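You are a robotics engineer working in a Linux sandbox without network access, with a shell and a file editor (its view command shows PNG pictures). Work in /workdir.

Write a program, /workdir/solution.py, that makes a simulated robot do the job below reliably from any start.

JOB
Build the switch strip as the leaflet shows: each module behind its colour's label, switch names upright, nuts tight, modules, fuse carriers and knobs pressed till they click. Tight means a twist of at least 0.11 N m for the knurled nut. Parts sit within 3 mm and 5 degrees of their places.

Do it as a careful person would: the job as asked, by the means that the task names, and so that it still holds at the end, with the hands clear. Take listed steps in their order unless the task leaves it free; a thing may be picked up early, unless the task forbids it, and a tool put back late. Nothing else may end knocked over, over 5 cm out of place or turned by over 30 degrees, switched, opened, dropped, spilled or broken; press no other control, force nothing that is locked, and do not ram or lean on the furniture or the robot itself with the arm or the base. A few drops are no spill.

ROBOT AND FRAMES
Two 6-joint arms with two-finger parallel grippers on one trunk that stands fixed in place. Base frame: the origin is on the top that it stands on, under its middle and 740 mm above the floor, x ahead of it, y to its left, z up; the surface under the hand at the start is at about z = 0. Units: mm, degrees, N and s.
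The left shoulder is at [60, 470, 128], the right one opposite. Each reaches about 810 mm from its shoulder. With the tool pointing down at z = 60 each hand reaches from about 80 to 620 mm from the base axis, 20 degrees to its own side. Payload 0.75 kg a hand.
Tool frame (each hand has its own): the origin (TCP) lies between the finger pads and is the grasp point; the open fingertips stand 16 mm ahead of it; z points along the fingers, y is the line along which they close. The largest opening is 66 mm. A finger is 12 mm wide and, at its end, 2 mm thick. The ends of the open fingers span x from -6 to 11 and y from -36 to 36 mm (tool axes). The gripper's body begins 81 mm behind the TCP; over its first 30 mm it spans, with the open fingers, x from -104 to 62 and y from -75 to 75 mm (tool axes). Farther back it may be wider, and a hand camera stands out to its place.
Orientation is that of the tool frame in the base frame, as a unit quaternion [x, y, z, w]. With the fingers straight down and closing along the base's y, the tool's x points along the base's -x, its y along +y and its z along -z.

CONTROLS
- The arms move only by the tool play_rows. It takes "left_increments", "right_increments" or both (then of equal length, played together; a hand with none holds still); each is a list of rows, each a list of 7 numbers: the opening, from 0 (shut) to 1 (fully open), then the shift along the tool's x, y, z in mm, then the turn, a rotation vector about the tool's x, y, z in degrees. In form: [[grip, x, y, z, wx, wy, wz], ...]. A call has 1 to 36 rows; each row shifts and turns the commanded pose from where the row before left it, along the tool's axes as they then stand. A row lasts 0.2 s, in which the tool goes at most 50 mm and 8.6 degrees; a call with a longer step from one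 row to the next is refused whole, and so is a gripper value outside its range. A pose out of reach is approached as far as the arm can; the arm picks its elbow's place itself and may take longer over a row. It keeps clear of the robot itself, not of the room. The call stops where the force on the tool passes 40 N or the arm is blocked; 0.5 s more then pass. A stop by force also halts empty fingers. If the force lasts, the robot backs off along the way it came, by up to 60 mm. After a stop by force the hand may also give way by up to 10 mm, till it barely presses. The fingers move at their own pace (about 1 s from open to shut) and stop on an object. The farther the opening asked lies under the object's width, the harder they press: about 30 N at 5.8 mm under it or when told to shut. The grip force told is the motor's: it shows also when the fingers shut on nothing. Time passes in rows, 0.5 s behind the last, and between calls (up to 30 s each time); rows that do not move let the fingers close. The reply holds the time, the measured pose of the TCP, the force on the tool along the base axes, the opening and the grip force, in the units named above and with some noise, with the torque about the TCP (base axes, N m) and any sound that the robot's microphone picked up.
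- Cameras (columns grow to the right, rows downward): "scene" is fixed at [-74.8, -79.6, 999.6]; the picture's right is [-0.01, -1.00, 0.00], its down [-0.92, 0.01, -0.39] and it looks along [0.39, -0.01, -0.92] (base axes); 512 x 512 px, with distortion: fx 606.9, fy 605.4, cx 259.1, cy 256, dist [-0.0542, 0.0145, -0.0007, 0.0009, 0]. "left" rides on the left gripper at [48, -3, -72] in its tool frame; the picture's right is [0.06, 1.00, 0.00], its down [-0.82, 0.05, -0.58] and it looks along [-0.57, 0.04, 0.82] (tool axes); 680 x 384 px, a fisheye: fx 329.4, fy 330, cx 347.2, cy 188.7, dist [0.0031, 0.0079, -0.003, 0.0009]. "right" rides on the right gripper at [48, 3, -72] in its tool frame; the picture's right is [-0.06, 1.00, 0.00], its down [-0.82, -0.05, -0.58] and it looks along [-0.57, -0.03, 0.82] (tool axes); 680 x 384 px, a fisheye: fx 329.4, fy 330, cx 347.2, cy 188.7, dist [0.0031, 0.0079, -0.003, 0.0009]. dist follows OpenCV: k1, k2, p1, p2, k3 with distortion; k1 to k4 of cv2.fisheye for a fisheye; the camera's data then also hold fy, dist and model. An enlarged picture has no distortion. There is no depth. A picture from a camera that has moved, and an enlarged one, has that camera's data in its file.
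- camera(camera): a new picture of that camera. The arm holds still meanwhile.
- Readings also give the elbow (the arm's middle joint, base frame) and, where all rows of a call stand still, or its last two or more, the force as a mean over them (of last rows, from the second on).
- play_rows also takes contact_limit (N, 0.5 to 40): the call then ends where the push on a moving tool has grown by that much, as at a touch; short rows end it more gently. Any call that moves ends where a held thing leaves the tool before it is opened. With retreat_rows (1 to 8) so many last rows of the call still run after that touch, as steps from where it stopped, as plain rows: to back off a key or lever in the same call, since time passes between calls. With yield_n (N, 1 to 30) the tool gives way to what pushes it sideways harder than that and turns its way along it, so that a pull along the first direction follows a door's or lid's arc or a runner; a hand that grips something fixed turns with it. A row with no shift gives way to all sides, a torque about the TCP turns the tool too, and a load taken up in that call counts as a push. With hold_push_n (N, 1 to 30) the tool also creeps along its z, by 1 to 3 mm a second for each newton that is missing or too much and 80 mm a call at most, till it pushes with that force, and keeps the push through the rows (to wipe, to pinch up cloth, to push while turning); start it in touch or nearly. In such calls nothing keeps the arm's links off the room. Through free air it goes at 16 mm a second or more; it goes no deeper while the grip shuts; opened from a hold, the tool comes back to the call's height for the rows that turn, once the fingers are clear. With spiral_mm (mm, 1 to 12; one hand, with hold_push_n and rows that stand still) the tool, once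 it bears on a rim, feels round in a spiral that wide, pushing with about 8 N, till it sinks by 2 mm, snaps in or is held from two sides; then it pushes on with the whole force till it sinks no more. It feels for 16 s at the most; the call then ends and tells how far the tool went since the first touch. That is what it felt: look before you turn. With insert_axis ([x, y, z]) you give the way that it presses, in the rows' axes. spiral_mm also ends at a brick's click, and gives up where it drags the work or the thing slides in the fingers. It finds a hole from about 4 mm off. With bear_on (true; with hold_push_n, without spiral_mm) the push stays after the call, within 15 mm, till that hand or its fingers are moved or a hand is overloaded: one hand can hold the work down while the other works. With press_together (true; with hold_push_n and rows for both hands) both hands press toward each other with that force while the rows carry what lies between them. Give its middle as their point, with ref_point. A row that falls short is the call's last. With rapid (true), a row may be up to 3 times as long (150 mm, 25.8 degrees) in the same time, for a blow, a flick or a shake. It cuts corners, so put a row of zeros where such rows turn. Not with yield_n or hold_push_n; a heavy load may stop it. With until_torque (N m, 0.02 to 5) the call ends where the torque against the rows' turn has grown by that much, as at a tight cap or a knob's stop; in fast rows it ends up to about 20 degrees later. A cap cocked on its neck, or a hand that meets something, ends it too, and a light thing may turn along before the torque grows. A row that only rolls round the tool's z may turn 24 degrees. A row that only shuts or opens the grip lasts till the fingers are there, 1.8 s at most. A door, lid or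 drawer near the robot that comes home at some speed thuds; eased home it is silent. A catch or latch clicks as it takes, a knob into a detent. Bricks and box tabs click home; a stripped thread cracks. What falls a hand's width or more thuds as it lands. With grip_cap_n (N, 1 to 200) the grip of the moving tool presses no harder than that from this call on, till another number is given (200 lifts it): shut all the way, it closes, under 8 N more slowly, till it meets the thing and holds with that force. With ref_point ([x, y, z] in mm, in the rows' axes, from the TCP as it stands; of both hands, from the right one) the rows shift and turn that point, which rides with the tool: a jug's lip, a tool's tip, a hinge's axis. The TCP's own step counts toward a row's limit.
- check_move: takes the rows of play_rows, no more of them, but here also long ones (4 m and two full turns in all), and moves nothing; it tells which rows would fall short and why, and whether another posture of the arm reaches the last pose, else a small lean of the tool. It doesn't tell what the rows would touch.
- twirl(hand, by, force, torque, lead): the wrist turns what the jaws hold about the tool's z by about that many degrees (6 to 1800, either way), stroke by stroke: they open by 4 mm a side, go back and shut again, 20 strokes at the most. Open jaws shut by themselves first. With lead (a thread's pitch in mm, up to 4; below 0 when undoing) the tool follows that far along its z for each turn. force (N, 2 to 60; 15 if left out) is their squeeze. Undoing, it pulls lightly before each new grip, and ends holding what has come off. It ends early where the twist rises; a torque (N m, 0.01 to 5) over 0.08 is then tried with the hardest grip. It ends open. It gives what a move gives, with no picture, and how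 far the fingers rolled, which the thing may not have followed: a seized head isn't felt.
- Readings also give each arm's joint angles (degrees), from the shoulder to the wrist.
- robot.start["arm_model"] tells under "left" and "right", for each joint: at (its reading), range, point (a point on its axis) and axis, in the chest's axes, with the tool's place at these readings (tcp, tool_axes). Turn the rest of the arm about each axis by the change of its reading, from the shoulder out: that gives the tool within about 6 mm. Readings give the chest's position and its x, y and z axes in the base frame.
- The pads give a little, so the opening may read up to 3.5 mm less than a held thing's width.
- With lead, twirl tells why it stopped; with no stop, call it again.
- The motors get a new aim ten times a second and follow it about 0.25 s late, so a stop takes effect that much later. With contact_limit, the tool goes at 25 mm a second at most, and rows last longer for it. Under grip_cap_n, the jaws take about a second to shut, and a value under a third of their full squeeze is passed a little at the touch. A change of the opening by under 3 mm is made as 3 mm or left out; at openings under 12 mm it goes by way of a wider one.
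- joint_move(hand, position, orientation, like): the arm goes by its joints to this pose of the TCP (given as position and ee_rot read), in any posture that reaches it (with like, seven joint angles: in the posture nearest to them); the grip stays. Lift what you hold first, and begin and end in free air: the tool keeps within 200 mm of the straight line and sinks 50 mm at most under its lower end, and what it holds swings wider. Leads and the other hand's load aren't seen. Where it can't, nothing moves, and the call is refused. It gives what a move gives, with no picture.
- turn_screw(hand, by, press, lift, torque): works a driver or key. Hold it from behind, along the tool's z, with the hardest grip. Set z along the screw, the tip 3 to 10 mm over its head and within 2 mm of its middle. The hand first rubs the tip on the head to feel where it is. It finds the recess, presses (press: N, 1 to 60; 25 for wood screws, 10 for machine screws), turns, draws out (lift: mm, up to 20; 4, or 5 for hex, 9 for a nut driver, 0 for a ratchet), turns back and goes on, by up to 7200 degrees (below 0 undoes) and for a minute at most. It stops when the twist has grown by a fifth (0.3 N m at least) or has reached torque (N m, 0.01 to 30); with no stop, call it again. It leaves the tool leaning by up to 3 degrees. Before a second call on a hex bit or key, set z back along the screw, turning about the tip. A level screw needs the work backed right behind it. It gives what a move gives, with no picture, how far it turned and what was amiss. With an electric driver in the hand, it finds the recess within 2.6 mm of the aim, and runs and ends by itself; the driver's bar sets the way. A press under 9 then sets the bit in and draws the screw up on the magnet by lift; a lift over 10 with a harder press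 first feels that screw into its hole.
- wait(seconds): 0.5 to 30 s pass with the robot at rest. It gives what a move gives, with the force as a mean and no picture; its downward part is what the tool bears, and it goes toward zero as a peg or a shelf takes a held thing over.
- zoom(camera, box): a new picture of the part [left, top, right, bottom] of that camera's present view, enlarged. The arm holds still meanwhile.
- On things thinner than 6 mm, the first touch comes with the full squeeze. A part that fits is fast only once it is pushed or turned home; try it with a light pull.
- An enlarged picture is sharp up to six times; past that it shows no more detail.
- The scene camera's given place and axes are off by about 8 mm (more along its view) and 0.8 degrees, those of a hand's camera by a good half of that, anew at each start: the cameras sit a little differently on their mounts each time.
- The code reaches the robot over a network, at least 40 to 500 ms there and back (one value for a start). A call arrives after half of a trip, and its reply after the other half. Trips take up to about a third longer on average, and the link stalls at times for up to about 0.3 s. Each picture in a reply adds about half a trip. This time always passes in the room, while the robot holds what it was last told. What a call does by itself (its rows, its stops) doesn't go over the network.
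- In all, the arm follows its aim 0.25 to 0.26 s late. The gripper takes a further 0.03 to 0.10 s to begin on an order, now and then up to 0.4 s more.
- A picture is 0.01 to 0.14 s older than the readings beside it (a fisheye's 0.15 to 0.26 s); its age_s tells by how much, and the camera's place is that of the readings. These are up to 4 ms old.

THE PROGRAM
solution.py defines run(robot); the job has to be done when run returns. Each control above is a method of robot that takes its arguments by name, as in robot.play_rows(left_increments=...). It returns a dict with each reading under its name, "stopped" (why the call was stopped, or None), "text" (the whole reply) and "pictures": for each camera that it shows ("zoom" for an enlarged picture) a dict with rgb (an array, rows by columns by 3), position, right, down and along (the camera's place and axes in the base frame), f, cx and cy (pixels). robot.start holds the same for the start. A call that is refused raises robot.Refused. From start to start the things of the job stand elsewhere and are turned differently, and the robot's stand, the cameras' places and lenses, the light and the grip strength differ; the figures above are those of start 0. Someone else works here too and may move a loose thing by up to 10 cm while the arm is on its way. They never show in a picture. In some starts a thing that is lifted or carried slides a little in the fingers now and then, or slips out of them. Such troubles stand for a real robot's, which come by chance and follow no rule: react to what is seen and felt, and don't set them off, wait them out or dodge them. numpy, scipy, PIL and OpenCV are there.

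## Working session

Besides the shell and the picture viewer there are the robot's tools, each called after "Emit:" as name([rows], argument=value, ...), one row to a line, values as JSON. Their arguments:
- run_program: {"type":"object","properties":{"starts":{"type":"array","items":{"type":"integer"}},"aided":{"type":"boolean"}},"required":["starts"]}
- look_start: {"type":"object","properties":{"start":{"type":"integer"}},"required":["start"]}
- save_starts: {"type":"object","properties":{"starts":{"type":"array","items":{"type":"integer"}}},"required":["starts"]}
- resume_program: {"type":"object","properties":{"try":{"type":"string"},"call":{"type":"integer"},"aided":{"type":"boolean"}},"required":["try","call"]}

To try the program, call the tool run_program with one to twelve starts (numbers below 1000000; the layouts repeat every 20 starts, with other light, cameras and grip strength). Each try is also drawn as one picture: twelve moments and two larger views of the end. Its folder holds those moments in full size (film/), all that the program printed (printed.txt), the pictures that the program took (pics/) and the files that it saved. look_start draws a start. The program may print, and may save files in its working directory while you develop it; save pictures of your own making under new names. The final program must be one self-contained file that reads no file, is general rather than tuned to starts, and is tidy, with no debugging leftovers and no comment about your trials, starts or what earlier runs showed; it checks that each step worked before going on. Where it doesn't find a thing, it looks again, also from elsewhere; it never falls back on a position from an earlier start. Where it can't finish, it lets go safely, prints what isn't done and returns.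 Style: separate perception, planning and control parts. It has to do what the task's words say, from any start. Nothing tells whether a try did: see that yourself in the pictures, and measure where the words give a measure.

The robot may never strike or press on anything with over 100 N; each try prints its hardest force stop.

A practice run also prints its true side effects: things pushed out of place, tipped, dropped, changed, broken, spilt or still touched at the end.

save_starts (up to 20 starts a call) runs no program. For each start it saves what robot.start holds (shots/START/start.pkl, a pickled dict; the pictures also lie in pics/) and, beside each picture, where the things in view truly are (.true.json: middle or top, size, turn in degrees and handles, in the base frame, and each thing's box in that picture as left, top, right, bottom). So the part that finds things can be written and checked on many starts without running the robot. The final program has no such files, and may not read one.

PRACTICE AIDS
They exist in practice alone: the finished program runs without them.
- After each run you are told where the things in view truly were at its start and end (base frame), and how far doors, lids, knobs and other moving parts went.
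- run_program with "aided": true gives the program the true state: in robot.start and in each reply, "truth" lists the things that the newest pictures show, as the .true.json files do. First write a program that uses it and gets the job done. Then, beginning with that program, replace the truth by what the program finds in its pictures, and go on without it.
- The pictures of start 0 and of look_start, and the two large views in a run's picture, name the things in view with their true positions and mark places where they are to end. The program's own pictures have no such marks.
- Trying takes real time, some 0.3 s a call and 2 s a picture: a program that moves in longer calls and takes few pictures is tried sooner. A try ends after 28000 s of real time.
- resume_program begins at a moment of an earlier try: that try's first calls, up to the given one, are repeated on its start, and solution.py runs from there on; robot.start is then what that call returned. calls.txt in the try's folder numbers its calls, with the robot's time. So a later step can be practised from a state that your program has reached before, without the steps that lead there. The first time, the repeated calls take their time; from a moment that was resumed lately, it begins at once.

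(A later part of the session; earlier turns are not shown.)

```bash
cd /workdir && cat src/d_arm.py src/f_control.py src/dev.py
```

```text
# ======================================================================================================
# The arm's model
# ======================================================================================================

JOINTS = [0, 1, 3, 4, 5, 6]


class Kinematics:
    """Waist, shoulder, elbow and a three-axis wrist. Angles count about +z or +y of the upright arm."""

    def __init__(self, model, chest):
        points = np.array(model["point"])[JOINTS]
        axes = np.array(model["axis"])[JOINTS]
        side = np.sign(axes[0, 2])
        self.signs = np.array([side, 1, 1, side, 1, side])
        self.limits = np.sort(np.array(model["range"])[JOINTS] * self.signs[:, None], axis=1) * DEG
        self.shoulder = points[1] + np.round(chest)
        angles = self.angles(model["at"])
        upper = (points[2] - points[1]) @ turn(Z * angles[0]) @ turn(Y * angles[1])
        self.upper = upper * (1, 0, 1)
        self.forearm = norm(points[4] - points[2])
        self.hand = norm(np.array(model["tcp"]) - points[4])

    def angles(self, reading):
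        return np.array(reading)[JOINTS] * self.signs * DEG

    def chain(self, angles):
        """Tool pose, and a point on each joint's axis with that axis. Takes a stack of postures too."""
        angles = np.asarray(angles)
        rotation = np.eye(3)
        point = np.broadcast_to(self.shoulder, angles.shape[:-1] + (3,))
        links = (0 * Z, self.upper, 0 * Z, self.forearm * Z, 0 * Z, self.hand * Z)
        points, axes = [], []
        for joint, (axis, link) in enumerate(zip((Z, Y, Y, Z, Y, Z), links)):
            rotation = rotation @ turn(angles[..., joint, None] * axis)
            points.append(point)
            axes.append(rotation @ axis)
            point = point + rotation @ link
        return pose(rotation, point), np.stack(points, -2), np.stack(axes, -2)

    def forward(self, angles):
        return self.chain(angles)[0]

    def backward(self, tool):
        """The elbow-up posture for a tool pose, or a stack of them; NaN where it is out of reach."""
        x, y, z = np.moveaxis(tool[..., :3, 3] - self.hand * tool[..., :3, 2] - self.shoulder, -1, 0)
        radius, upper = np.hypot(x, y), norm(self.upper)
        span, crook = np.hypot(radius, z), np.arctan2(self.upper[0], self.upper[2])
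        cosine = (span ** 2 - upper ** 2 - self.forearm ** 2) / (2 * upper * self.forearm)
        bend = np.arccos(np.clip(cosine, -1, 1))
        lean = np.arctan2(radius, z) - np.arctan2(self.forearm * np.sin(bend), upper + self.forearm * np.cos(bend))
        waist = np.arctan2(y, x)
        forearm = turn(np.multiply.outer(waist, Z)) @ turn(np.multiply.outer(lean + bend, Y))
        wrist = np.swapaxes(forearm, -1, -2) @ tool[..., :3, :3]
        angles = np.stack([waist, lean - crook, bend + crook,
                           np.arctan2(wrist[..., 1, 2], wrist[..., 0, 2]),
                           np.arccos(np.clip(wrist[..., 2, 2], -1, 1)),
                           np.arctan2(wrist[..., 2, 1], -wrist[..., 2, 0])], -1)
        return np.where(cosine[..., None] < 1, angles, np.nan)


class ArmModel:
    """Where an arm and its camera truly are for given motor angles."""

    # Prior spread of the unknowns: zero error of each joint, shift and turn of the arm's foot and of the camera.
    SPREAD = np.r_[np.array([1.2, 0.5, 0.5, 3, 3, 3]) * DEG, 3, 3, 2, np.array([0.4, 0.4, 0.01]) * DEG,
                   4, 4, 7, np.full(3, 0.35 * DEG)]

    def __init__(self, kinematics, stated_mount):
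        self.kinematics = kinematics
        self.stated_mount = stated_mount
        self.errors = np.zeros(len(self.SPREAD))

    @property
    def mount(self):
        """Pose of the camera in the tool frame."""
        return nudge(self.stated_mount, self.errors[12:])

    @property
    def foot(self):
        """Carries poses of the arm as it is read to where they truly are."""
        shoulder = shift(*self.kinematics.shoulder)
        return nudge(shoulder, self.errors[6:12]) @ inverse(shoulder)

    def tool(self, motors):
        return self.foot @ self.kinematics.forward(motors + self.errors[:6])

    def motors(self, tool):
        """Motor angles that put the tool at a pose, or at each of a stack; NaN where none do."""
        return self.kinematics.backward(inverse(self.foot) @ tool) - self.errors[:6]


class Calibration:
    """Least-squares estimate of both arms' errors and the frame's place from sightings of the frame."""

    PLACE_SPREAD = np.r_[100, 100, 0.01, 0.001 * DEG, 0.001 * DEG, 20 * DEG]
    ARM_NOISE = np.r_[0.2, 0.2, 0.2, np.full(3, 0.06 * DEG)]

    def __init__(self, models):
        self.models = list(models)
        self.level_guess = None
        self.place_error = np.zeros(6)
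        self.sightings = []
        self.mount_sightings = []

    @property
    def frame(self):
        return nudge(self.level_guess, self.place_error)

    def add_frame(self, model, motors, match):
        """match: the frame as fitted in a picture taken at these motor angles."""
        if self.level_guess is None:
            seen = model.tool(motors) @ model.mount @ match.seen
            self.level_guess = pose(about(Z, heading(seen)), (*seen[:2, 3], 0))
        carry = self._carry(inverse(match.seen))
        covariance = np.linalg.inv(match.information) + carry @ np.diag(self.ARM_NOISE ** 2) @ carry.T
        self.sightings.append((model, motors, match.seen, np.linalg.inv(covariance)))
        self._solve()

    def add_fingers(self, model, match):
        """match: the tool frame as fitted to the fingers in a picture."""
        covariance = np.linalg.inv(match.information) + np.diag(np.r_[np.full(3, 0.1), np.full(3, 0.1 * DEG)] ** 2)
        self.mount_sightings.append((model, match.seen, np.linalg.inv(covariance)))
        if self.sightings:
            self._solve()

    @staticmethod
    def _carry(frame):
        """Turns a small motion given in the axes of frame into one in the axes that frame is given in."""
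        rotation, position = frame[:3, :3], frame[:3, 3]
        return np.block([[rotation, np.cross(position, rotation.T).T], [np.zeros((3, 3)), rotation]])

    def _solve(self):
        size = len(ArmModel.SPREAD)
        prior = np.diag(np.concatenate([ArmModel.SPREAD] * len(self.models) + [self.PLACE_SPREAD]) ** -2.0)
        for _ in range(3):
            values = np.concatenate([model.errors for model in self.models] + [self.place_error])
            normal, gradient = prior.copy(), -prior @ values
            for model, slopes, placed, error, weight in self._equations():
                jacobian = np.zeros((6, len(values)))
                first = self.models.index(model) * size
                jacobian[:, first:first + size] = slopes
                jacobian[:, -6:] = -np.eye(6) * placed
                weight = weight / max(1.0, np.sqrt(error @ weight @ error) / 5)
                normal += jacobian.T @ weight @ jacobian
                gradient += jacobian.T @ weight @ error
            values += np.linalg.solve(normal, gradient)
            for k, model in enumerate(self.models):
                model.errors = values[k * size:(k + 1) * size]
            self.place_error = values[-6:]

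    def _equations(self):
        for model, motors, seen, weight in self.sightings:
            tool, points, axes = model.kinematics.chain(motors + model.errors[:6])
            back = inverse(tool @ model.mount @ seen)
            slopes = np.c_[self._carry(back) @ np.c_[np.cross(points, axes), axes].T,
                           self._carry(back @ shift(*model.kinematics.shoulder)), self._carry(inverse(seen))]
            yield model, slopes, True, offset(model.foot @ inverse(back), self.frame), weight
        for model, seen, weight in self.mount_sightings:
            slopes = np.c_[np.zeros((6, 12)), self._carry(inverse(seen))]
            yield model, slopes, False, offset(model.mount @ seen, np.eye(4)), weight


# ======================================================================================================
# Control
# ======================================================================================================

FULL_OPENING = 66.0


class Interrupted(Exception):
    """A step did not go as planned; the job looks again and retries."""


class Arm:
    """One arm with its gripper and camera.

    A joint only moves once its command leads it by the width of its friction, so the arm keeps track of
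    that lead and reverses it ahead of each change of direction.
    """

    FRICTION = np.array([0.3, 0.52, 0.44, 0.12, 0.1, 0.3]) * DEG

    def __init__(self, robot, side):
        self.robot, self.side = robot, side
        start = robot.start
        self.kinematics = Kinematics(start["arm_model"][side], start["chest position"])
        self.friction = self.FRICTION.copy()
        self.lead = np.zeros(6)
        self.grip = FULL_OPENING
        self._read(start)
        self.lens = start["pictures"][side]
        self.model = ArmModel(self.kinematics, inverse(self.kinematics.forward(self.motors)) @ camera_pose(self.lens))

    @property
    def tool(self):
        return self.model.tool(self.motors)

    def _read(self, reply):
        side = self.side
        self.reply = reply
        self.opening = reply[f"{side}_opening"]
        self.force = np.array(reply[f"{side}_ft_force"])
        coarse = self.kinematics.angles(reply[f"{side}_joint angles"])
        tool, points, axes = self.kinematics.chain(coarse)
        # Joint angles come rounded to a millimetre's worth; the position's reading is ten times finer.
        slopes = np.cross(axes, tool[:3, 3] - points).T
        miss = np.array(reply[f"{side}_position"]) - tool[:3, 3]
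        self.motors = coarse + slopes.T @ np.linalg.solve(slopes @ slopes.T + 1e4 * np.eye(3), miss)

    def _play(self, commands, **options):
        """Sends commanded postures as rows, the first one counted from the command that stands."""
        for first in range(0, len(commands), 36):
            batch = commands[first:first + 36]
            before, lead_before = self.motors, self.lead
            poses = self.kinematics.forward(np.vstack([before + lead_before, batch]))
            steps = [offset(a, b) / (1, 1, 1, DEG, DEG, DEG) for a, b in zip(poses, poses[1:])]
            rows = [[self.grip / FULL_OPENING, *map(float, step)] for step in steps]
            self._read(self.robot.play_rows(**{f"{self.side}_increments": rows}, **options))
            self.lead = batch[-1] - self.motors
            if self.reply["stopped"]:
                self.lead = np.zeros(6)
                raise Interrupted(self.reply["stopped"])

    def follow(self, postures, rest=1, **options):
        """Moves through postures, one to a row, and rests for some rows at the last."""
        before, lead_before = self.motors, self.lead
        leads, lead, anchor = [], self.lead, self.motors
        sense = np.zeros(6)
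        for posture in postures:
            moving = np.abs(posture - anchor) > self.friction / 20
            sense = np.where(moving, np.sign(posture - anchor), sense)
            lead = np.where(moving, sense * self.friction, lead)
            anchor = np.where(moving, posture, anchor)
            leads.append(lead)
        commands = list(np.array(postures) + leads)
        self._play(np.array(commands + commands[-1:] * rest), **options)
        self.trace = (before, lead_before, postures[-1], lead, self.motors, self.lead)
        # A joint that has followed leads by its friction, whatever the bookkeeping had made of it.
        followed = sense * (self.motors - before) > self.friction / 8
        self.lead = np.where(followed, sense * self.friction, np.clip(self.lead, -self.friction, self.friction))

    def posture(self, tool):
        motors = self.model.motors(tool)
        if np.isnan(motors).any():
            raise Interrupted("out of reach")
        return motors

    def swing(self, target, pace=30.0, **options):
        """Moves all joints evenly to a posture."""
        probe = self.kinematics.forward(np.linspace(self.motors, target, 13))
        steps = np.array([offset(a, b) for a, b in zip(probe, probe[1:])])
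        count = int(12 * max(norm(steps[:, :3]).max() / pace, norm(steps[:, 3:]).max() / (6.5 * DEG))) + 1
        self.follow(np.linspace(self.motors, target, count + 1)[1:], **options)

    def line(self, tool, pace=15.0, **options):
        """Moves the tool straight to a pose, by at most pace mm a row."""
        step = offset(self.tool, tool)
        count = int(max(norm(step[:3]) / pace, norm(step[3:]) / (6 * DEG))) + 1
        self.follow(self.posture(between(self.tool, tool, count)), **options)

    def settle(self, tool, within=0.3, tries=4):
        """Corrects by the readings until the tool stands at a pose close by. Tells whether it does."""
        for _ in range(tries + 1):
            miss = offset(self.tool, tool)
            if norm(miss[:3]) < within and norm(miss[3:]) < within * 0.8 * DEG:
                return True
            if _ < tries:
                self.line(tool, rest=2)
        return False

    def set_grip(self, opening, **options):
        self.grip = float(np.clip(opening, 0, FULL_OPENING))
        self._play(np.array([self.motors + self.lead]), **options)

    def picture(self, centre, half_width):
        """Enlarged picture of the square about a direction (camera frame) that is half_width (tangent) wide."""
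        lens = self.lens
        middle = np.array(centre[:2]) / centre[2]
        corners = middle + half_width * np.array([[-1, -1], [1, -1], [-1, 1], [1, 1]])
        radius = norm(corners)
        angle = np.arctan(radius)
        bent = angle * (1 + sum(k * angle ** (2 * n + 2) for n, k in enumerate(lens["dist"])))
        pixels = corners * (bent / radius)[:, None] * (lens["f"], lens["fy"]) + (lens["cx"], lens["cy"])
        size = lens["rgb"].shape[1::-1]
        box = np.r_[np.maximum(pixels.min(0), 0), np.minimum(pixels.max(0), size)]
        return self.zoom(box)

    def zoom(self, box):
        picture = self.robot.zoom(camera=self.side, box=[int(round(b)) for b in box])["pictures"]["zoom"]
        return picture




# ---- development logging
import pickle, time, traceback
np.set_printoptions(precision=2, suppress=True, linewidth=170)
LOG = []
class Logged:
    def __init__(self, robot):
        self._r = robot; self.start = robot.start; self.Refused = robot.Refused
        LOG.append(('start', None, robot.start))
    def __getattr__(self, name):
        f = getattr(self._r, name)
        def call(**kw):
            try:
                r = f(**kw)
            except self.Refused as e:
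                LOG.append((name, kw, dict(refused=str(e)))); raise
            lite = dict(r); lite['pictures'] = {c: {k: v for k, v in p.items() if k != 'rgb'} for c, p in r['pictures'].items()}
            LOG.append((name, kw, lite))
            return r
        return call
NOTES = []
def note(*a): NOTES.append((len(LOG) - 1,) + a)
_run = run
def run(robot):
    t = time.process_time()
    try:
        _run(Logged(robot))
    except Exception:
        print(traceback.format_exc())
    pickle.dump((LOG, NOTES), open('log.pkl', 'wb'))
    print('cpu %.0f' % (time.process_time() - t), '.' * 10)
```

```bash
cd /workdir && cat e_common.py e2.py e5.py; cat tmp/u.py tmp/d1.py tmp/d2.py
```

```text
def ok(q): return ~np.isnan(q).any(-1)&(np.abs(q[...,[3,5]])<165*DEG).all(-1)&(q[...,4]<118*DEG)&(q[...,4]>25*DEG)&(q[...,2]>25*DEG)
def lookpose(a,aim,yaw,ty,tx,d):
    c=np.array(list(itertools.product(range(-60,61,15),range(-30,31,10),range(-30,31,10),(0,-30))),float)
    R=about(Z,yaw+c[:,0])@DOWN@about(Y,ty+c[:,1])@about(X,tx+c[:,2]); m=a.model.mount
    ray=R@(m[:3,:3]@np.array([0,-.31,.95])); T=pose(R,aim-ray*(d+c[:,3:])-R@m[:3,3]); q=a.model.motors(T)
    hull=apply(T,block(170,150,-120,-81,-21)); good=ok(q)&(T[:,2,3]>100)&(hull[...,2].min(1)>110)&((hull[...,0]<455+(hull[...,2])*.15)|(hull[...,2]>330)).all(1)&(ray[:,2]<-.7)
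    cost=np.where(good,norm(c/(30,10,10,30)),np.inf); k=cost.argmin()
    return q[k] if good[k] else None
U=np.array([1,1,1,DEG,DEG,DEG])
def mkview(a,p,extra=()):
    return View(p,a.tool@a.model.mount,[f.placed(a.tool) for f in finger(1,a.opening,1.)+finger(-1,a.opening,1.)]+list(extra))
def shot(a,point,half,extra=()):
    c=apply(inverse(a.tool@a.model.mount),np.array([point]))[0]; return mkview(a,a.picture(c,half/c[2]),extra)
def show(name,v,items):
    im=np.clip(v.image,0,255).astype(np.uint8)[:,:,::-1].copy()
    for k,(sh,seen) in enumerate(items):
        for p in v.edge_points(sh,seen)[1]: cv2.circle(im,(int(p[0]*16),int(p[1]*16)),14,[(255,0,255),(0,255,0)][k%2],-1,cv2.LINE_AA,4)
    cv2.imwrite(f'o{len(LOG):03d}_{name}.jpg',im)
def calibrate(a,cal):
    sg=1 if a.side=='left' else -1
    a.swing(a.posture(pose(DOWN,[290,-80,270])),rest=2); v=mkview(a,a.zoom((90,0,600,300)))
    m=find_long_part(v,FRAME,np.arange(220,460,4),np.arange(-300,160,4),np.arange(-99,-80,3),(20,20,20,5,5,5)); cal.add_frame(a.model,a.motors,m)
    for yaw,ty,tx,along,d in ((0,0,0,-sg*70,200),(sg*-90,0,0,-sg*60,190),(sg*-170,10,sg*20,-sg*80,220),(sg*70,0,0,-sg*110,190),(sg*-60,-25,0,-sg*60,220)):
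        a.swing(lookpose(a,apply(cal.frame,[along,0,30]),yaw,ty,tx,d),rest=2); v=mkview(a,a.zoom((130,0,560,300))); f=cal.frame
        m=find_long_part(v,FRAME,f[0,3]+np.arange(-20,21,4),f[1,3]+np.arange(-20,21,4),heading(f)+np.arange(-3,4,3),(20,20,20,5,5,5),5)
        cal.add_frame(a.model,a.motors,m)
def locate(v,sh,P,r=12):
    d=np.array([[x,y,0] for x in np.arange(-r,r+.1,1) for y in np.arange(-r,r+.1,1)]); tr=inverse(v.camera)@pose(position=d)@P
    m=v.fit(sh,tr[v.scan(sh,inverse(v.camera)@P,tr,3).argmax()],(3,3,.3,.2,.2,3)); show('loc',v,[(sh,m.seen)]); return v.camera@m.seen,m
def hover(a,T,within=.5):
    for k in range(6):
        e=offset(a.tool@PINCH,T@PINCH)
        if norm(e[:2])<within and abs(e[2])<1.2 and norm(e[3:])<.7*DEG: break
        if norm(e[3:])>.7*DEG: a.line(T,rest=2); continue
        tool,pts,ax=a.kinematics.chain(a.motors+a.model.errors[:6]); J=np.cross(ax[:3],(tool@PINCH)[:3,3]-pts[:3]).T
        dq=np.linalg.solve(J,tool[:3,:3]@e[:3]); dq=np.where(np.abs(dq)*norm(J.T)>.2,dq,0)
        a.follow([a.motors+np.r_[dq,0,0,0]],rest=2)
    print('  hover',k,e/U)
def rep(a,tag,part=None):
    r=a.reply; t=[l for l in r['text'].split('\n') if not l.startswith(('left','right','chest','clock'))]
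    print(tag,'t',r['clock'],a.tool[:3,3] if part is None else offset(part[0],a.tool@part[1])/U,'F',a.force,r[a.side+'_ft_torque'],'op',a.opening,r[a.side+'_gripper_force'],r['stopped'],t)
def raw(a,rows,**k):
    a._read(a.robot.play_rows(**{a.side+'_increments':[[a.grip/66]+[float(x) for x in r] for r in rows]},**k))
def inhand(a,sh,H,z=16):
    v=shot(a,apply(a.tool@H,[0,0,z]),45); mount=a.model.mount
    c=np.array(list(itertools.product(np.arange(-3,3.1,.5),[-.7,0,.7],np.arange(-3,3.1,.75),[-3,0,3])))
    tr=inverse(mount)@PINCH@pose(about(Y,c[:,3]),c[:,:3])@inverse(PINCH)@H
    s=v.scan(sh,inverse(mount)@H,tr,2.5)
    m=max([v.fit(sh,tr[k],(2,2,2,3,3,3),(8,6,4,3,2,2)) for k in best_apart(s,c/(1,1,1.5,3),4)],key=lambda m:m.support)
    show('held',v,[(sh,m.seen)]); print(' held',round(m.support,2),offset(H,mount@m.seen)/U); return m
def pick(a,name,sh,zt,width,flip=0):
    t=[t for t in a.robot.start['truth'] if t['name']==name][0]; P=pose(about(Z,t['yaw']),[*t['centre'][:2],0])
    G=pose(about(Z,flip)@DOWN,[0,0,zt])@inverse(PINCH)
    a.set_grip(min(66,width+16)); a.swing(a.posture(shift(z=85)@P@G@shift(-15,0,0)),rest=2)
    P,m=locate(shot(a,apply(P,[0,0,16]),45),sh,P); print(name,round(m.support,2),P[:3,3],heading(P),t['centre'],t['yaw'])
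    P=pose(about(Z,heading(P)),P[:3,3])
    a.line(shift(z=25)@P@G); a.line(shift(z=6)@P@G,pace=8); a.line(P@G,pace=4,rest=2); hover(a,P@G,.8); rep(a,'at',(P,inverse(G)))
    a.set_grip(0); rep(a,'shut',(P,inverse(G))); H=inverse(a.tool)@P
    a.line(shift(z=95)@a.tool,rest=2); rep(a,'up')
    m=inhand(a,sh,H); return a.model.mount@m.seen
def above(a,cal,sh,H,S,gap):
    a.swing(a.posture(shift(z=gap+60)@cal.frame@S@inverse(H))); a.line(shift(z=gap+8)@cal.frame@S@inverse(H),rest=2)
    m=inhand(a,sh,H); H=a.model.mount@m.seen
    v=mkview(a,a.zoom((130,0,560,300)),[(sh,m.seen)]); f=v.fit(FRAME,inverse(v.camera)@cal.frame,(.5,.5,.5,.15,.15,.15),(5,3,2,2)); show('above',v,[(FRAME,f.seen)])
    goal=v.camera@f.seen@S; print(' frame',round(f.support,2),f.count,offset(cal.frame@S,goal)/U)
    a.line(shift(z=gap+4)@goal@inverse(H),pace=2,rest=2); rep(a,' 4',(goal,H)); a.line(shift(z=gap+2)@goal@inverse(H),pace=2,rest=2); hover(a,shift(z=gap+2)@goal@inverse(H)); rep(a,' 2',(goal,H))
    return goal,H
def check(a,sh,H,goal):
    v=shot(a,apply(a.tool@H,[0,0,26]),35); m=v.fit(sh,inverse(a.model.mount)@H,(1,1,3,2,2,2)); show('in',v,[(sh,m.seen)]); print(' seen',round(m.support,2),offset(goal,v.camera@m.seen)/U)
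def run(robot):
    arms={h:Arm(robot,h) for h in('left','right')}
    cal=Calibration([a.model for a in arms.values()])
    def park(a): a.swing(a.posture(pose(DOWN,[300,480 if a.side=='left' else -480,250])))
    def snap(a,tag,box=(130,0,560,300)):
        p=a.zoom(box); v=View(p,a.tool@a.model.mount); note('pic',tag,a.side,a.motors,a.opening); return v
    def ok(q): return ~np.isnan(q).any(-1)&(np.abs(q[...,[3,5]])<165*DEG).all(-1)&(q[...,4]<118*DEG)&(q[...,4]>25*DEG)&(q[...,2]>25*DEG)
    def lookpose(a,aim,yaw,ty,tx,d):
        # nearest feasible to the wish
        c=np.array(list(itertools.product(range(-60,61,15),range(-30,31,10),range(-30,31,10),(0,-30))),float)
        R=about(Z,yaw+c[:,0])@DOWN@about(Y,ty+c[:,1])@about(X,tx+c[:,2]); m=a.model.mount
        ray=R@(m[:3,:3]@np.array([0,-.31,.95])); T=pose(R,aim-ray*(d+c[:,3:])-R@m[:3,3]); q=a.model.motors(T)
        hull=apply(T,block(170,150,-120,-81,-21)); good=ok(q)&(T[:,2,3]>100)&(hull[...,2].min(1)>110)&((hull[...,0]<455+(hull[...,2])*.15)|(hull[...,2]>330)).all(1)&(ray[:,2]<-.7)
        cost=np.where(good,norm(c/(30,10,10,30)),np.inf); k=cost.argmin()
        return q[k] if good[k] else None
    park(arms['left'])
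    for h in ('right','left'):
        a=arms[h]; sg=1 if h=='left' else -1
        if h=='right':
            a.swing(a.posture(pose(DOWN,[290,-80,270])),rest=2); v=snap(a,'first',(90,0,600,300))
            m=find_long_part(v,FRAME,np.arange(220,460,4),np.arange(-300,160,4),np.arange(-108,-71,3),(20,20,20,5,5,5))
        else:
            f=cal.frame; q=lookpose(a,apply(f,[-60,0,30]),-45,0,0,250); a.swing(q,rest=2); v=snap(a,'first')
            m=find_long_part(v,FRAME,f[0,3]+np.arange(-48,49,4),f[1,3]+np.arange(-48,49,4),heading(f)+np.arange(-6,7,3),(20,20,20,5,5,5))
        print(h[0],round(m.support,2),m.count,end=' '); cal.add_frame(a.model,a.motors,m)
        for yaw,ty,tx,along,d in ((0,0,0,-sg*70,200),(sg*-90,0,0,-sg*60,190),(sg*-170,10,sg*20,-sg*80,220),(sg*70,0,0,-sg*110,190),(sg*-60,-25,0,-sg*60,220)):
            q=lookpose(a,apply(cal.frame,[along,0,30]),yaw,ty,tx,d)
            if q is None: print('skip',yaw); continue
            a.swing(q,rest=2); v=snap(a,'cal')
            f=cal.frame; m=find_long_part(v,FRAME,f[0,3]+np.arange(-20,21,4),f[1,3]+np.arange(-20,21,4),heading(f)+np.arange(-3,4,3),(20,20,20,5,5,5),5)
            e=offset(v.camera@m.seen,f)/(1,1,1,DEG,DEG,DEG)
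            if m.support>.7: cal.add_frame(a.model,a.motors,m)
            note('cal',h,m.support,m.count,e,offset(a.tool@a.model.mount@m.seen,cal.frame)/(1,1,1,DEG,DEG,DEG))
        note('model',h,a.model.errors.copy(),cal.frame)
        yc=-310 if h=='right' else 160
        for x in (428,308,188,68):
            T=pose(DOWN,[x,yc,260]); a.swing(a.posture(T),rest=2); snap(a,'survey',(110,0,580,300))
        a.swing(lookpose(a,apply(cal.frame,[-sg*70,-28,20]),0,-25,0,220),rest=2); snap(a,'labels'); snap(a,'fingertips',(200,60,500,260))
        park(a)
    print(cal.frame[:3,3],heading(cal.frame))
    note('end',{h:(a.model.errors,a.model.stated_mount) for h,a in arms.items()},cal.frame)
def run(robot):
    arms={h:Arm(robot,h) for h in('left','right')}; cal=Calibration([a.model for a in arms.values()])
    a=arms['left']; a.swing(a.posture(pose(DOWN,[300,480,250]))); a=arms['right']; calibrate(a,cal)
    a.swing(a.posture(pose(DOWN,[300,-250,150])))
    H=pick(a,'red switch module',SWITCH,25,40,180)
    for x in (-56,-84):
        goal,H=above(a,cal,SWITCH,H,shift(x,0,8),22)
        for n in (8,14,20,26,30,30):
            raw(a,[[0]*6]*(10 if n>8 else 2),hold_push_n=n,**({"spiral_mm":2} if n==8 else {})); rep(a,f'push{n}',(goal,H))
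            if offset(goal,a.tool@H)[2]>19 and n>4: return
        check(a,SWITCH,H,goal)
        print([t for t in a.reply['truth'] if 'red' in t['name']])
        for k in range(12):
            raw(a,[[0,0,-4,0,0,0],[0]*6,[0]*6]); rep(a,f'u{k}',(goal,H))
            if offset(goal,a.tool@H)[2]>6 or a.force[2]<-16: break
        if x==-56: a.lead=a.lead*0; a.line(shift(z=50)@a.tool)
    print('.'*1500)
import sys; sys.path.insert(0,'.')
from lib import *
import json,glob
from mont import mont
def loadpic(f):
    p=json.load(open(f[:-4]+'.json')); p['rgb']=cv2.imread(f)[:,:,::-1].copy()
    for k in('position','right','down','along'): p[k]=np.array(p[k])
    return p
def loadrun(r):
    L,N=pickle.load(open(f'runs/{r}/log.pkl','rb'))
    class R: start=L[0][2]
    arms={h:Arm(R,h) for h in('left','right')}
    return L,N,arms
def picof(r,i,L=None,_c={}):
    if r not in _c:
        L=pickle.load(open(f"runs/{r}/log.pkl","rb"))[0]; fs=sorted(glob.glob(f"runs/{r}/pics/*_zoom.png"),key=lambda f:int(f.split("/")[-1].split("_")[0])); ii=[k for k,l in enumerate(L) if l[0]=="zoom" and "refused" not in l[2]]; _c[r]=dict(zip(ii[::-1],fs[::-1]))
    return loadpic(_c[r][i])
def drawv(v,items,scale=1):
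    im=np.clip(v.image,0,255).astype(np.uint8)[:,:,::-1].copy()
    if scale!=1: im=cv2.resize(im,None,fx=scale,fy=scale,interpolation=cv2.INTER_CUBIC)
    for k,(sh,seen) in enumerate(items):
        i,px,n=v.edge_points(sh,seen)
        for p in (px+.5)*scale-.5: cv2.circle(im,(int(p[0]*16),int(p[1]*16)),12,[(0,0,255),(0,255,0),(255,0,255),(255,255,0)][k%4],-1,cv2.LINE_AA,4)
    return im
def replay(r,_c={}):
    if r in _c: return _c[r]
    L,N,arms=loadrun(r); a=arms['right']; cal=Calibration([x.model for x in arms.values()])
    for k in [k for k,l in enumerate(L) if l[0]=='zoom'][:6]:
        a._read([l[2] for l in L[:k] if l[0]=='play_rows'][-1]); v=mkview(a,picof(r,k))
        if not cal.sightings: m=find_long_part(v,FRAME,np.arange(220,460,4),np.arange(-300,160,4),np.arange(-99,-80,3),(20,20,20,5,5,5))
        else: f=cal.frame; m=find_long_part(v,FRAME,f[0,3]+np.arange(-20,21,4),f[1,3]+np.arange(-20,21,4),heading(f)+np.arange(-3,4,3),(20,20,20,5,5,5),5)
        cal.add_frame(a.model,a.motors,m)
    def view(i):
        a._read([l[2] for l in L[:i] if l[0]=='play_rows'][-1]); return mkview(a,picof(r,i))
    _c[r]=L,a,cal,view
    return _c[r]
from tmp.u import *
import time
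S=pickle.load(open('tmp/survey.pkl','rb'))
FING=finger(1,66,1.)+finger(-1,66,1.)
def sviews(s,tag='survey',extra=[]):
    return [View(picof(s['run'],p[2]),p[3]@p[4],[f.placed(p[3]) for f in FING]+extra) for p in s['pics'] if p[0]==tag]
if __name__=='__main__':
  out={}; ims=[]
  for k in range(20):
    s=S[k]; vs=sviews(s); t=time.time(); use=[vs[i] for i in (0,1,4,5)]
    v,m=find_long_part(use,FASCIA,np.arange(330,520,4),np.arange(-440,200,4),np.arange(-99,-80,3),(20,20,.5,.2,.2,5)); P=v.camera@m.seen
    tr=[x for x in s['truth'] if 'fascia' in x['name']]
    v2,m2=find_long_part(use,LEAFLET,np.arange(420,640,4),np.arange(-400,200,6),np.arange(-100,-79,2),(20,20,.5,2,.2,5)); Q=v2.camera@m2.seen
    print(k,'%.1fs'%(time.time()-t),round(m.support,2),m.count,P[:3,3],round(heading(P),1),tr and (tr[0]['centre'][:2],tr[0]['yaw']),'| %.2f'%m2.support,m2.count,Q[:3,3],round(heading(Q),1))
    out[k]=(P,Q); ims.append(drawv(v2,[(LEAFLET,m2.seen),(FASCIA,inverse(v2.camera)@P)]))
  pickle.dump(out,open('tmp/long.pkl','wb')); mont(ims,'tmp/a.png',5,380)
from tmp.d1 import *
LONG=pickle.load(open('tmp/long.pkl','rb'))
FH=[Solid(block(307,59,0,31.5)),Solid(block(348,25,0,8))]; FA=Solid(block(308,60,0,15))
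LF=Solid([(x, y, z) for x in (-216, 216) for y, z in ((-5, 0), (122, 270), (235, 0))])
POST=Solid(rings((60,0),(60,30),(28,60),(28,900),sides=8)); BASE=Solid(rings((115,0),(115,20),(70,130),sides=8))
TOP=np.array(top_probes(np.arange(-140,141,10),(-24.5,24.5),30),float)
def kindof(n): return [k for k in SMALL_KINDS if k.name.split()[-1] in n.replace('dimmer knob','knob')][0]
ims=[]; RES=[]
for k in map(int,sys.argv[1:]) if sys.argv[1:] else range(20):
    s=S[k]; t=time.time(); found=[]
    cal=sviews(s,'cal'); W=[np.median(v.colours(FRAME,inverse(v.camera)@s['frame'],TOP),0) for v in (cal[0],cal[5])]; W=[w/w[1]/FRAME_TINT for w in W]
    vs=sviews(s,extra=[f.placed(s['frame']) for f in FH]+[FA.placed(LONG[k][0]),LF.placed(LONG[k][1]),POST,BASE.placed(shift(60,470)),BASE.placed(shift(60,-470))])
    for n,v in enumerate(vs):
        v.white=v.white*W[n//4]; th=find_things(v); found+=[(r[0],v,r) for r in th]
    tr=[x for x in s['truth'] if 'fascia' not in x['name']]; used=set(); miss=[]; sup=[]
    for x in tr:
        near=[i for i,(r,v,_) in enumerate(found) if norm(r.middle[:2]-x['centre'][:2])<24]; used|=set(near)
        good=[i for i in near if (found[i][0].kind.size==kindof(x['name']).size).all() and (abs(found[i][0].pose[2,2])>.5)==(x['tilt']<45)]
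        if not good: miss.append((x['name'],x['centre'],x['tilt'],[(found[i][0].kind.name,round(found[i][0].support,2)) for i in near]))
        else: sup.append(max(found[i][0].score for i in good))
        for i in good:
            r=[r for r in found[i][2] if r.kind is kindof(x['name'])]
    extra=[(r.kind.name,r.middle.round().tolist(),round(r.support,2),round(r.score)) for i,(r,v,_) in enumerate(found) if i not in used]
    print(k,'%.0fs'%(time.time()-t),len(tr),'minsup %.2f'%min(sup),'MISS',miss,'EXTRA',len(extra),[e for e in extra if e[3]>40])
    ims+=[drawv(v,[(r.kind.shape,inverse(v.camera)@r.pose) for r,u,_ in found if u is v])[:400] for v in vs]
pickle.dump(RES,open(f'tmp/res{sys.argv[1]}.pkl','wb'))
mont([ims[i] for i in (0,1,2,4,5,6)],'tmp/a.png',2,680)
```

View /workdir/tmp/a.png

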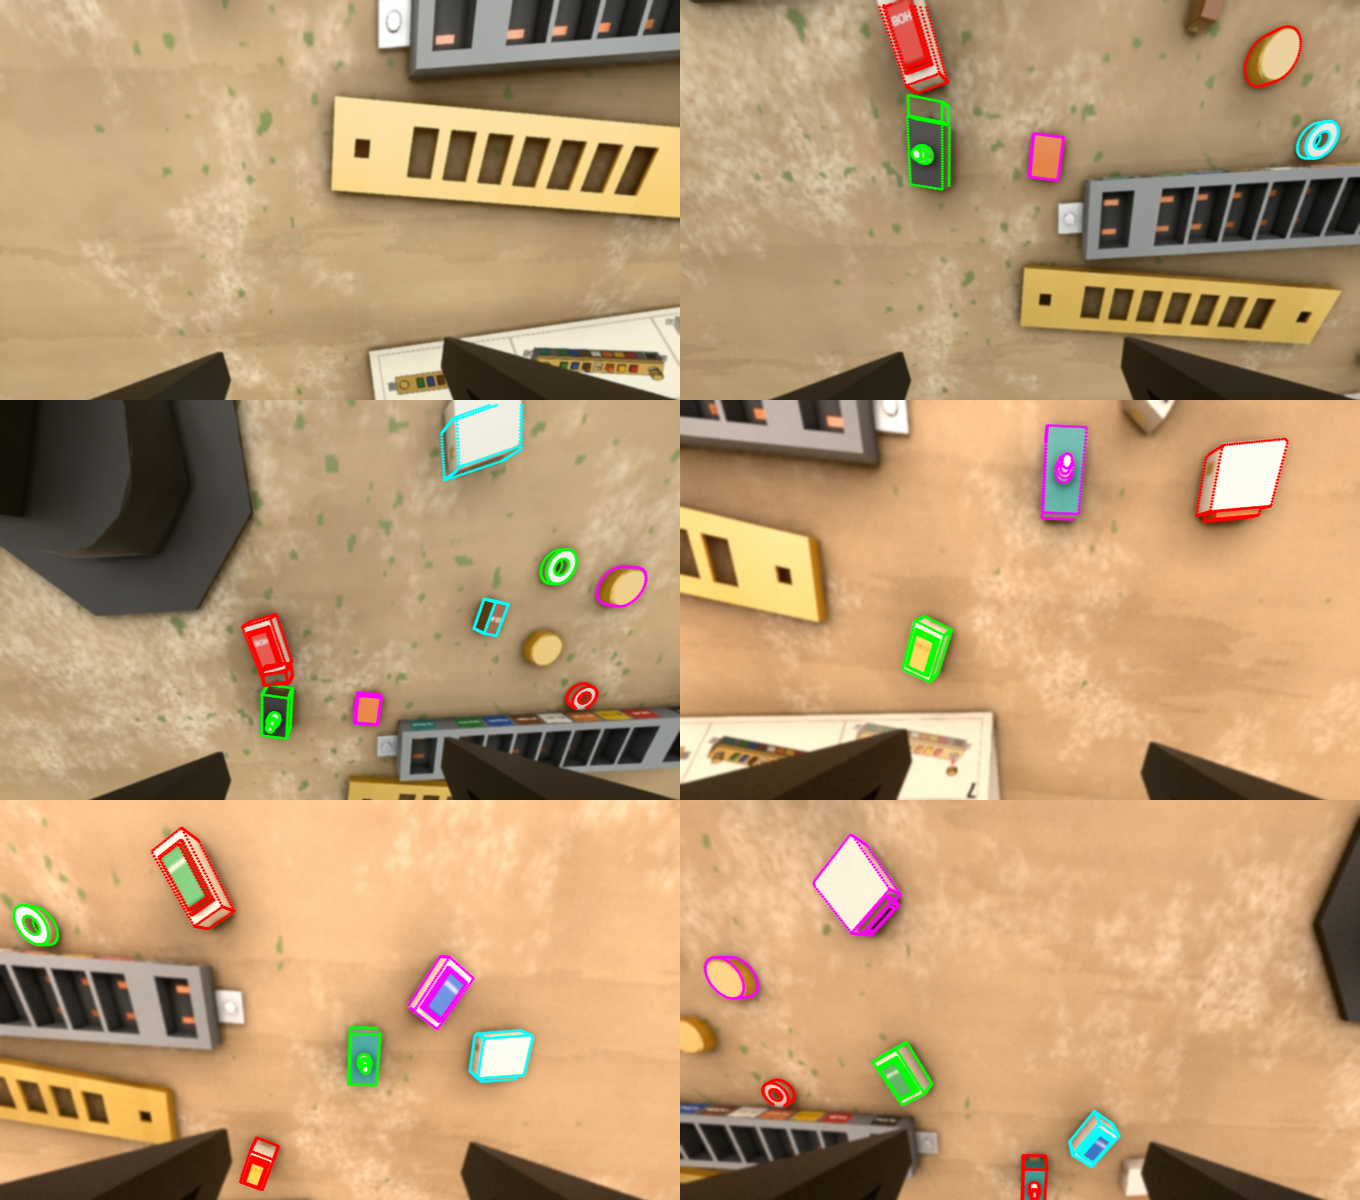

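```bash
cd /workdir && ls runs | tr '\n' ' '; ls runs/015_start*/ | head -30; python3 - <<'E'
import pickle,numpy as np
np.set_printoptions(precision=1,suppress=True,linewidth=170)
S=pickle.load(open('tmp/survey.pkl','rb'))
print(S[0].keys())
for t in S[0]['truth']: print(t)
print(S[0]['pics'][0][:3], len(S[0]['pics']))
E
cat runs/015_start0/printed.txt 2>/dev/null| cut -c1-330 | head -40
```

```text
002_start1 003_start0 004_start0 004_start6 004_start8 005_start4 006_start0 006_start4 007_start0 007_start1 008_start0 009_start10 009_start2 009_start3 009_start4 009_start5 009_start6 009_start7 009_start8 009_start9 010_start11 010_start12 010_start13 010_start14 010_start15 010_start16 010_start17 010_start18 010_start19 011_start0 012_start0 013_start0 014_start0 015_start0 calls.txt
film
film.png
log.pkl
o019_loc.jpg
o026_held.jpg
o029_held.jpg
o030_above.jpg
o042_in.jpg
o058_held.jpg
o059_above.jpg
o074_in.jpg
pics
printed.txt
solution.py
dict_keys(['run', 'frame', 'truth', 'errors', 'pics'])
{'name': 'brass fascia', 'centre': [446.0, -132.0, 7.0], 'size': [304.0, 56.0, 13.0], 'yaw': -89.0, 'tilt': 0, 'foot_top_z': [0.0, 13.0]}
{'name': 'red switch module', 'centre': [432.0, -339.0, 20.0], 'size': [24.0, 40.0, 41.0], 'yaw': -100.0, 'tilt': 0, 'foot_top_z': [0.0, 41.0]}
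{'name': 'yellow switch module', 'centre': [363.0, 101.0, 20.0], 'size': [24.0, 40.0, 41.0], 'yaw': -115.0, 'tilt': 0, 'foot_top_z': [0.0, 41.0]}
{'name': 'blue switch module', 'centre': [139.0, 102.0, 20.0], 'size': [24.0, 40.0, 41.0], 'yaw': -93.0, 'tilt': 0, 'foot_top_z': [0.0, 41.0]}
{'name': 'green switch module', 'centre': [254.0, 78.0, 20.0], 'size': [24.0, 40.0, 41.0], 'yaw': -85.0, 'tilt': 0, 'foot_top_z': [0.0, 41.0]}
{'name': 'white pilot lamp', 'centre': [327.0, -411.0, 12.0], 'size': [24.0, 40.0, 40.0], 'yaw': 113.0, 'tilt': 90, 'foot_top_z': [0.0, 24.0]}
{'name': 'orange fuse holder', 'centre': [284.0, 201.0, 12.0], 'size': [24.0, 40.0, 36.0], 'yaw': 50.0, 'tilt': 90, 'foot_top_z': [0.0, 24.0]}
{'name': 'brown fuse holder', 'centre': [206.0, -229.0, 12.0], 'size': [24.0, 40.0, 36.0], 'yaw': -44.0, 'tilt': 90, 'foot_top_z': [0.0, 24.0]}
{'name': 'black dimmer module', 'centre': [138.0, -285.0, 30.0], 'size': [24.0, 40.0, 59.0], 'yaw': -119.0, 'tilt': 0, 'foot_top_z': [0.0, 59.0]}
{'name': 'teal dimmer module', 'centre': [415.0, 177.0, 12.0], 'size': [24.0, 40.0, 59.0], 'yaw': -7.0, 'tilt': 90, 'foot_top_z': [0.0, 24.0]}
{'name': 'orange fuse carrier', 'centre': [311.0, -299.0, 14.0], 'size': [11.0, 23.0, 27.0], 'yaw': -55.0, 'tilt': 0, 'foot_top_z': [0.0, 27.0]}
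{'name': 'brown fuse carrier', 'centre': [298.0, -228.0, 14.0], 'size': [11.0, 23.0, 27.0], 'yaw': -125.0, 'tilt': 0, 'foot_top_z': [0.0, 27.0]}
{'name': 'knurled nut', 'centre': [287.0, -6.0, 5.0], 'size': [23.0, 23.0, 10.0], 'yaw': -113.0, 'tilt': 0, 'foot_top_z': [0.0, 10.0]}
{'name': 'knurled nut', 'centre': [293.0, -75.0, 5.0], 'size': [23.0, 23.0, 10.0], 'yaw': -108.0, 'tilt': 0, 'foot_top_z': [0.0, 10.0]}
{'name': 'dimmer knob', 'centre': [292.0, -156.0, 9.0], 'size': [27.0, 27.0, 18.0], 'yaw': -111.0, 'tilt': 0, 'foot_top_z': [0.0, 18.0]}
{'name': 'dimmer knob', 'centre': [231.0, 2.0, 9.0], 'size': [27.0, 27.0, 18.0], 'yaw': -82.0, 'tilt': 0, 'foot_top_z': [0.0, 18.0]}
('first', 'right', 3) 36
red switch module 0.66 [ 423.37 -345.16    0.08] -100.7630442564603 [432.0, -339.0, 20.0] -100.0
  hover 1 [-0.58  0.49 -0.24 -0.32 -0.27 -0.21]
at t 51.6 [ 0.7   0.62 -0.23  0.32 -0.27 -0.21] F [-6.9 -3.4 -0.3] [0.02, -0.12, 0.12] op 56.0 0.1 None []
shut t 53.5 [-0.09  1.03 -0.29  0.16 -0.3  -0.21] F [-7.3 -4.  -0.5] [0.0, -0.15, -0.05] op 39.0 29.4 None []
up t 56.1 [ 424.78 -340.93  133.25] F [ 0.9 -0.8 -5.4] [0.06, -0.1, -0.04] op 39.0 29.4 None []
 held 0.53 [-0.59  0.87 -0.55 -0.32 -0.22 -0.48]
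 held 0.56 [ 0.03 -0.02 -0.05 -0.03 -0.11 -0.  ]
 frame 0.94 294 [-0.08  0.23  0.2  -0.03 -0.03  0.01]
 4 t 65.2 [ 2.64 -0.01 24.35 -0.5  -0.53  0.02] F [-2.8 -6.   1.1] [-0.12, 0.01, 0.11] op 39.0 30.3 None []
  hover 3 [ 0.42  0.23 -0.2  -0.3   0.16 -0.21]
 2 t 71.2 [-0.48  0.35 23.81  0.3   0.16 -0.21] F [ 6.7 12.8 -1.7] [0.02, 0.08, 0.0] op 39.0 30.3 None []
push8 t 82.5 [-0.94  0.48  0.09  0.44  0.57 -0.31] F [1.9 1.2 2.3] [0.0, 0.07, 0.19] op 39.0 30.0 stopped in row 2 (right hand): it sank and bears again, or is held from two sides; the commanded pose is now the measured one ['the right tool went since the first touch: [-0.3, 0.2, -21.1]', 'stopped in row 2 (right hand): it sank 
push14 t 85.4 [-0.99  0.66 -0.27  0.53  0.76 -0.34] F [ -6.6 -10.3  15.7] [-0.29, 0.2, 0.05] op 39.0 30.2 None []
push20 t 88.2 [-1.04  0.78 -0.38  0.56  0.79 -0.35] F [ -8.  -12.   22.3] [-0.68, 0.42, 0.12] op 39.0 30.0 None []
push26 t 91.1 [-1.91  0.85 -1.62  0.6   1.04 -0.38] F [-5.9 -9.5 28.3] [-0.86, 0.57, 0.1] op 39.0 30.3 None []
push30 t 94.0 [-3.13  0.81 -3.4   0.63  1.43 -0.44] F [ -9.7 -12.8  30.8] [-0.84, 0.65, 0.07] op 39.0 29.6 None []
push30 t 96.8 [-3.26  0.83 -3.62  0.66  1.49 -0.44] F [ -9.2 -13.5  31.3] [-0.83, 0.66, 0.09] op 39.0 29.7 None []
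 seen 0.48 [-2.36  0.74 -2.69  0.59  1.15 -0.22]
[{'name': 'red switch module', 'centre': [350.0, -44.0, 29.0], 'size': [24.0, 40.0, 41.0], 'yaw': -90.0, 'tilt': 1, 'foot_top_z': [8.0, 49.0]}]
u0 t 98.8 [-3.27  0.83 -3.52  0.67  1.49 -0.44] F [ -6.1 -10.1  29.3] [-0.76, 0.54, 0.05] op 39.0 30.4 None []
u1 t 100.2 [-3.27  0.73 -3.52  0.66  1.49 -0.43] F [ -8.4 -12.5  24.4] [-0.27, 0.24, 0.02] op 39.0 30.5 None []
u2 t 101.7 [-3.27  0.74 -3.43  0.66  1.49 -0.43] F [ -9.2 -13.3  19.2] [-0.16, 0.06, 0.01] op 39.0 30.2 None []
u3 t 103.1 [-3.27  0.64 -3.43  0.65  1.48 -0.42] F [-7.  -9.6 14.5] [-0.26, 0.19, 0.04] op 39.0 29.8 None []
u4 t 104.5 [-3.25  0.58 -3.38  0.56  1.33 -0.42] F [ -9.3 -14.2   9.7] [0.07, -0.14, 0.01] op 39.0 29.9 None []
u5 t 106.0 [-3.2   0.46 -3.26  0.53  1.3  -0.42] F [-7.5 -9.1  4.6] [-0.02, -0.09, -0.02] op 39.0 29.7 None []
u6 t 107.4 [-3.18  0.45 -3.17  0.52  1.22 -0.39] F [-5.1 -5.7  1.4] [0.2, -0.07, -0.09] op 39.0 30.0 None []
u7 t 108.8 [-2.46  0.09 -2.82  0.44  1.09 -0.4 ] F [-3.9 -4.7 -2.1] [0.3, -0.2, -0.02] op 39.0 30.8 None []
u8 t 110.3 [-2.51 -0.31 -2.02  0.39  1.04 -0.37] F [-2.7 -3.4 -4.7] [0.36, -0.19, -0.08] op 39.0 29.8 None []
u9 t 111.8 [-2.42 -0.27  0.55  0.26  0.83 -0.38] F [-2.  -1.7 -5.1] [0.4, -0.17, -0.05] op 39.0 30.1 None []
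u10 t 113.2 [-2.4  -0.48  3.06  0.17  0.7  -0.37] F [-0.8 -0.2 -4.7] [0.38, -0.17, -0.03] op 39.0 29.9 None []
u11 t 114.7 [-2.14 -0.32  3.58  0.14  0.63 -0.4 ] F [ 1.8  3.6 -7.4] [0.44, -0.24, -0.05] op 39.0 30.3 None []
 held 0.56 [0.57 0.15 2.53 0.29 2.26 0.31]
 frame 0.96 247 [-0.11  0.34  0.15 -0.01 -0.04  0.09]
 4 t 123.2 [ 0.31  1.86 27.57  0.28  0.21 -0.01] F [-6.4 -9.8 -0.9] [0.02, 0.07, 0.11] op 39.0 29.7 None []
  hover 5 [-0.22  1.73  0.31  0.17  0.05 -0.55]
 2 t 133.4 [ 0.6  -0.22 22.43 -0.2  -0.24 -0.35] F [ 8.  12.1 -0.1] [-0.1, 0.14, -0.02] op 39.0 29.4 None []
push8 t 152.3 [-0.11  0.03  4.39  0.3   0.26 -0.01] F [ 2.2  4.  13. ] [-0.57, 0.26, 0.38] op 39.0 30.2 None ['the right tool went since the first touch: [-0.2, 0.2, -5.7]']
push14 t 155.1 [-0.07  0.05  4.26  0.35  0.34 -0.01] F [ 0.3 -0.3 16.2] [-0.75, 0.31, 0.0] op 39.0 30.3 None []
push20 t 157.9 [-1.13  0.19 -0.48  0.51  0.81  0.01] F [-1.  -3.2 21.6] [-0.68, 0.51, -0.01] op 39.0 30.2 None ['heard: snap']
push26 t 160.8 [-1.31  0.32 -0.81  0.56  0.89  0.01] F [-4.4 -8.  28.2] [-0.83, 0.7, -0.05] op 39.0 29.6 None []
```

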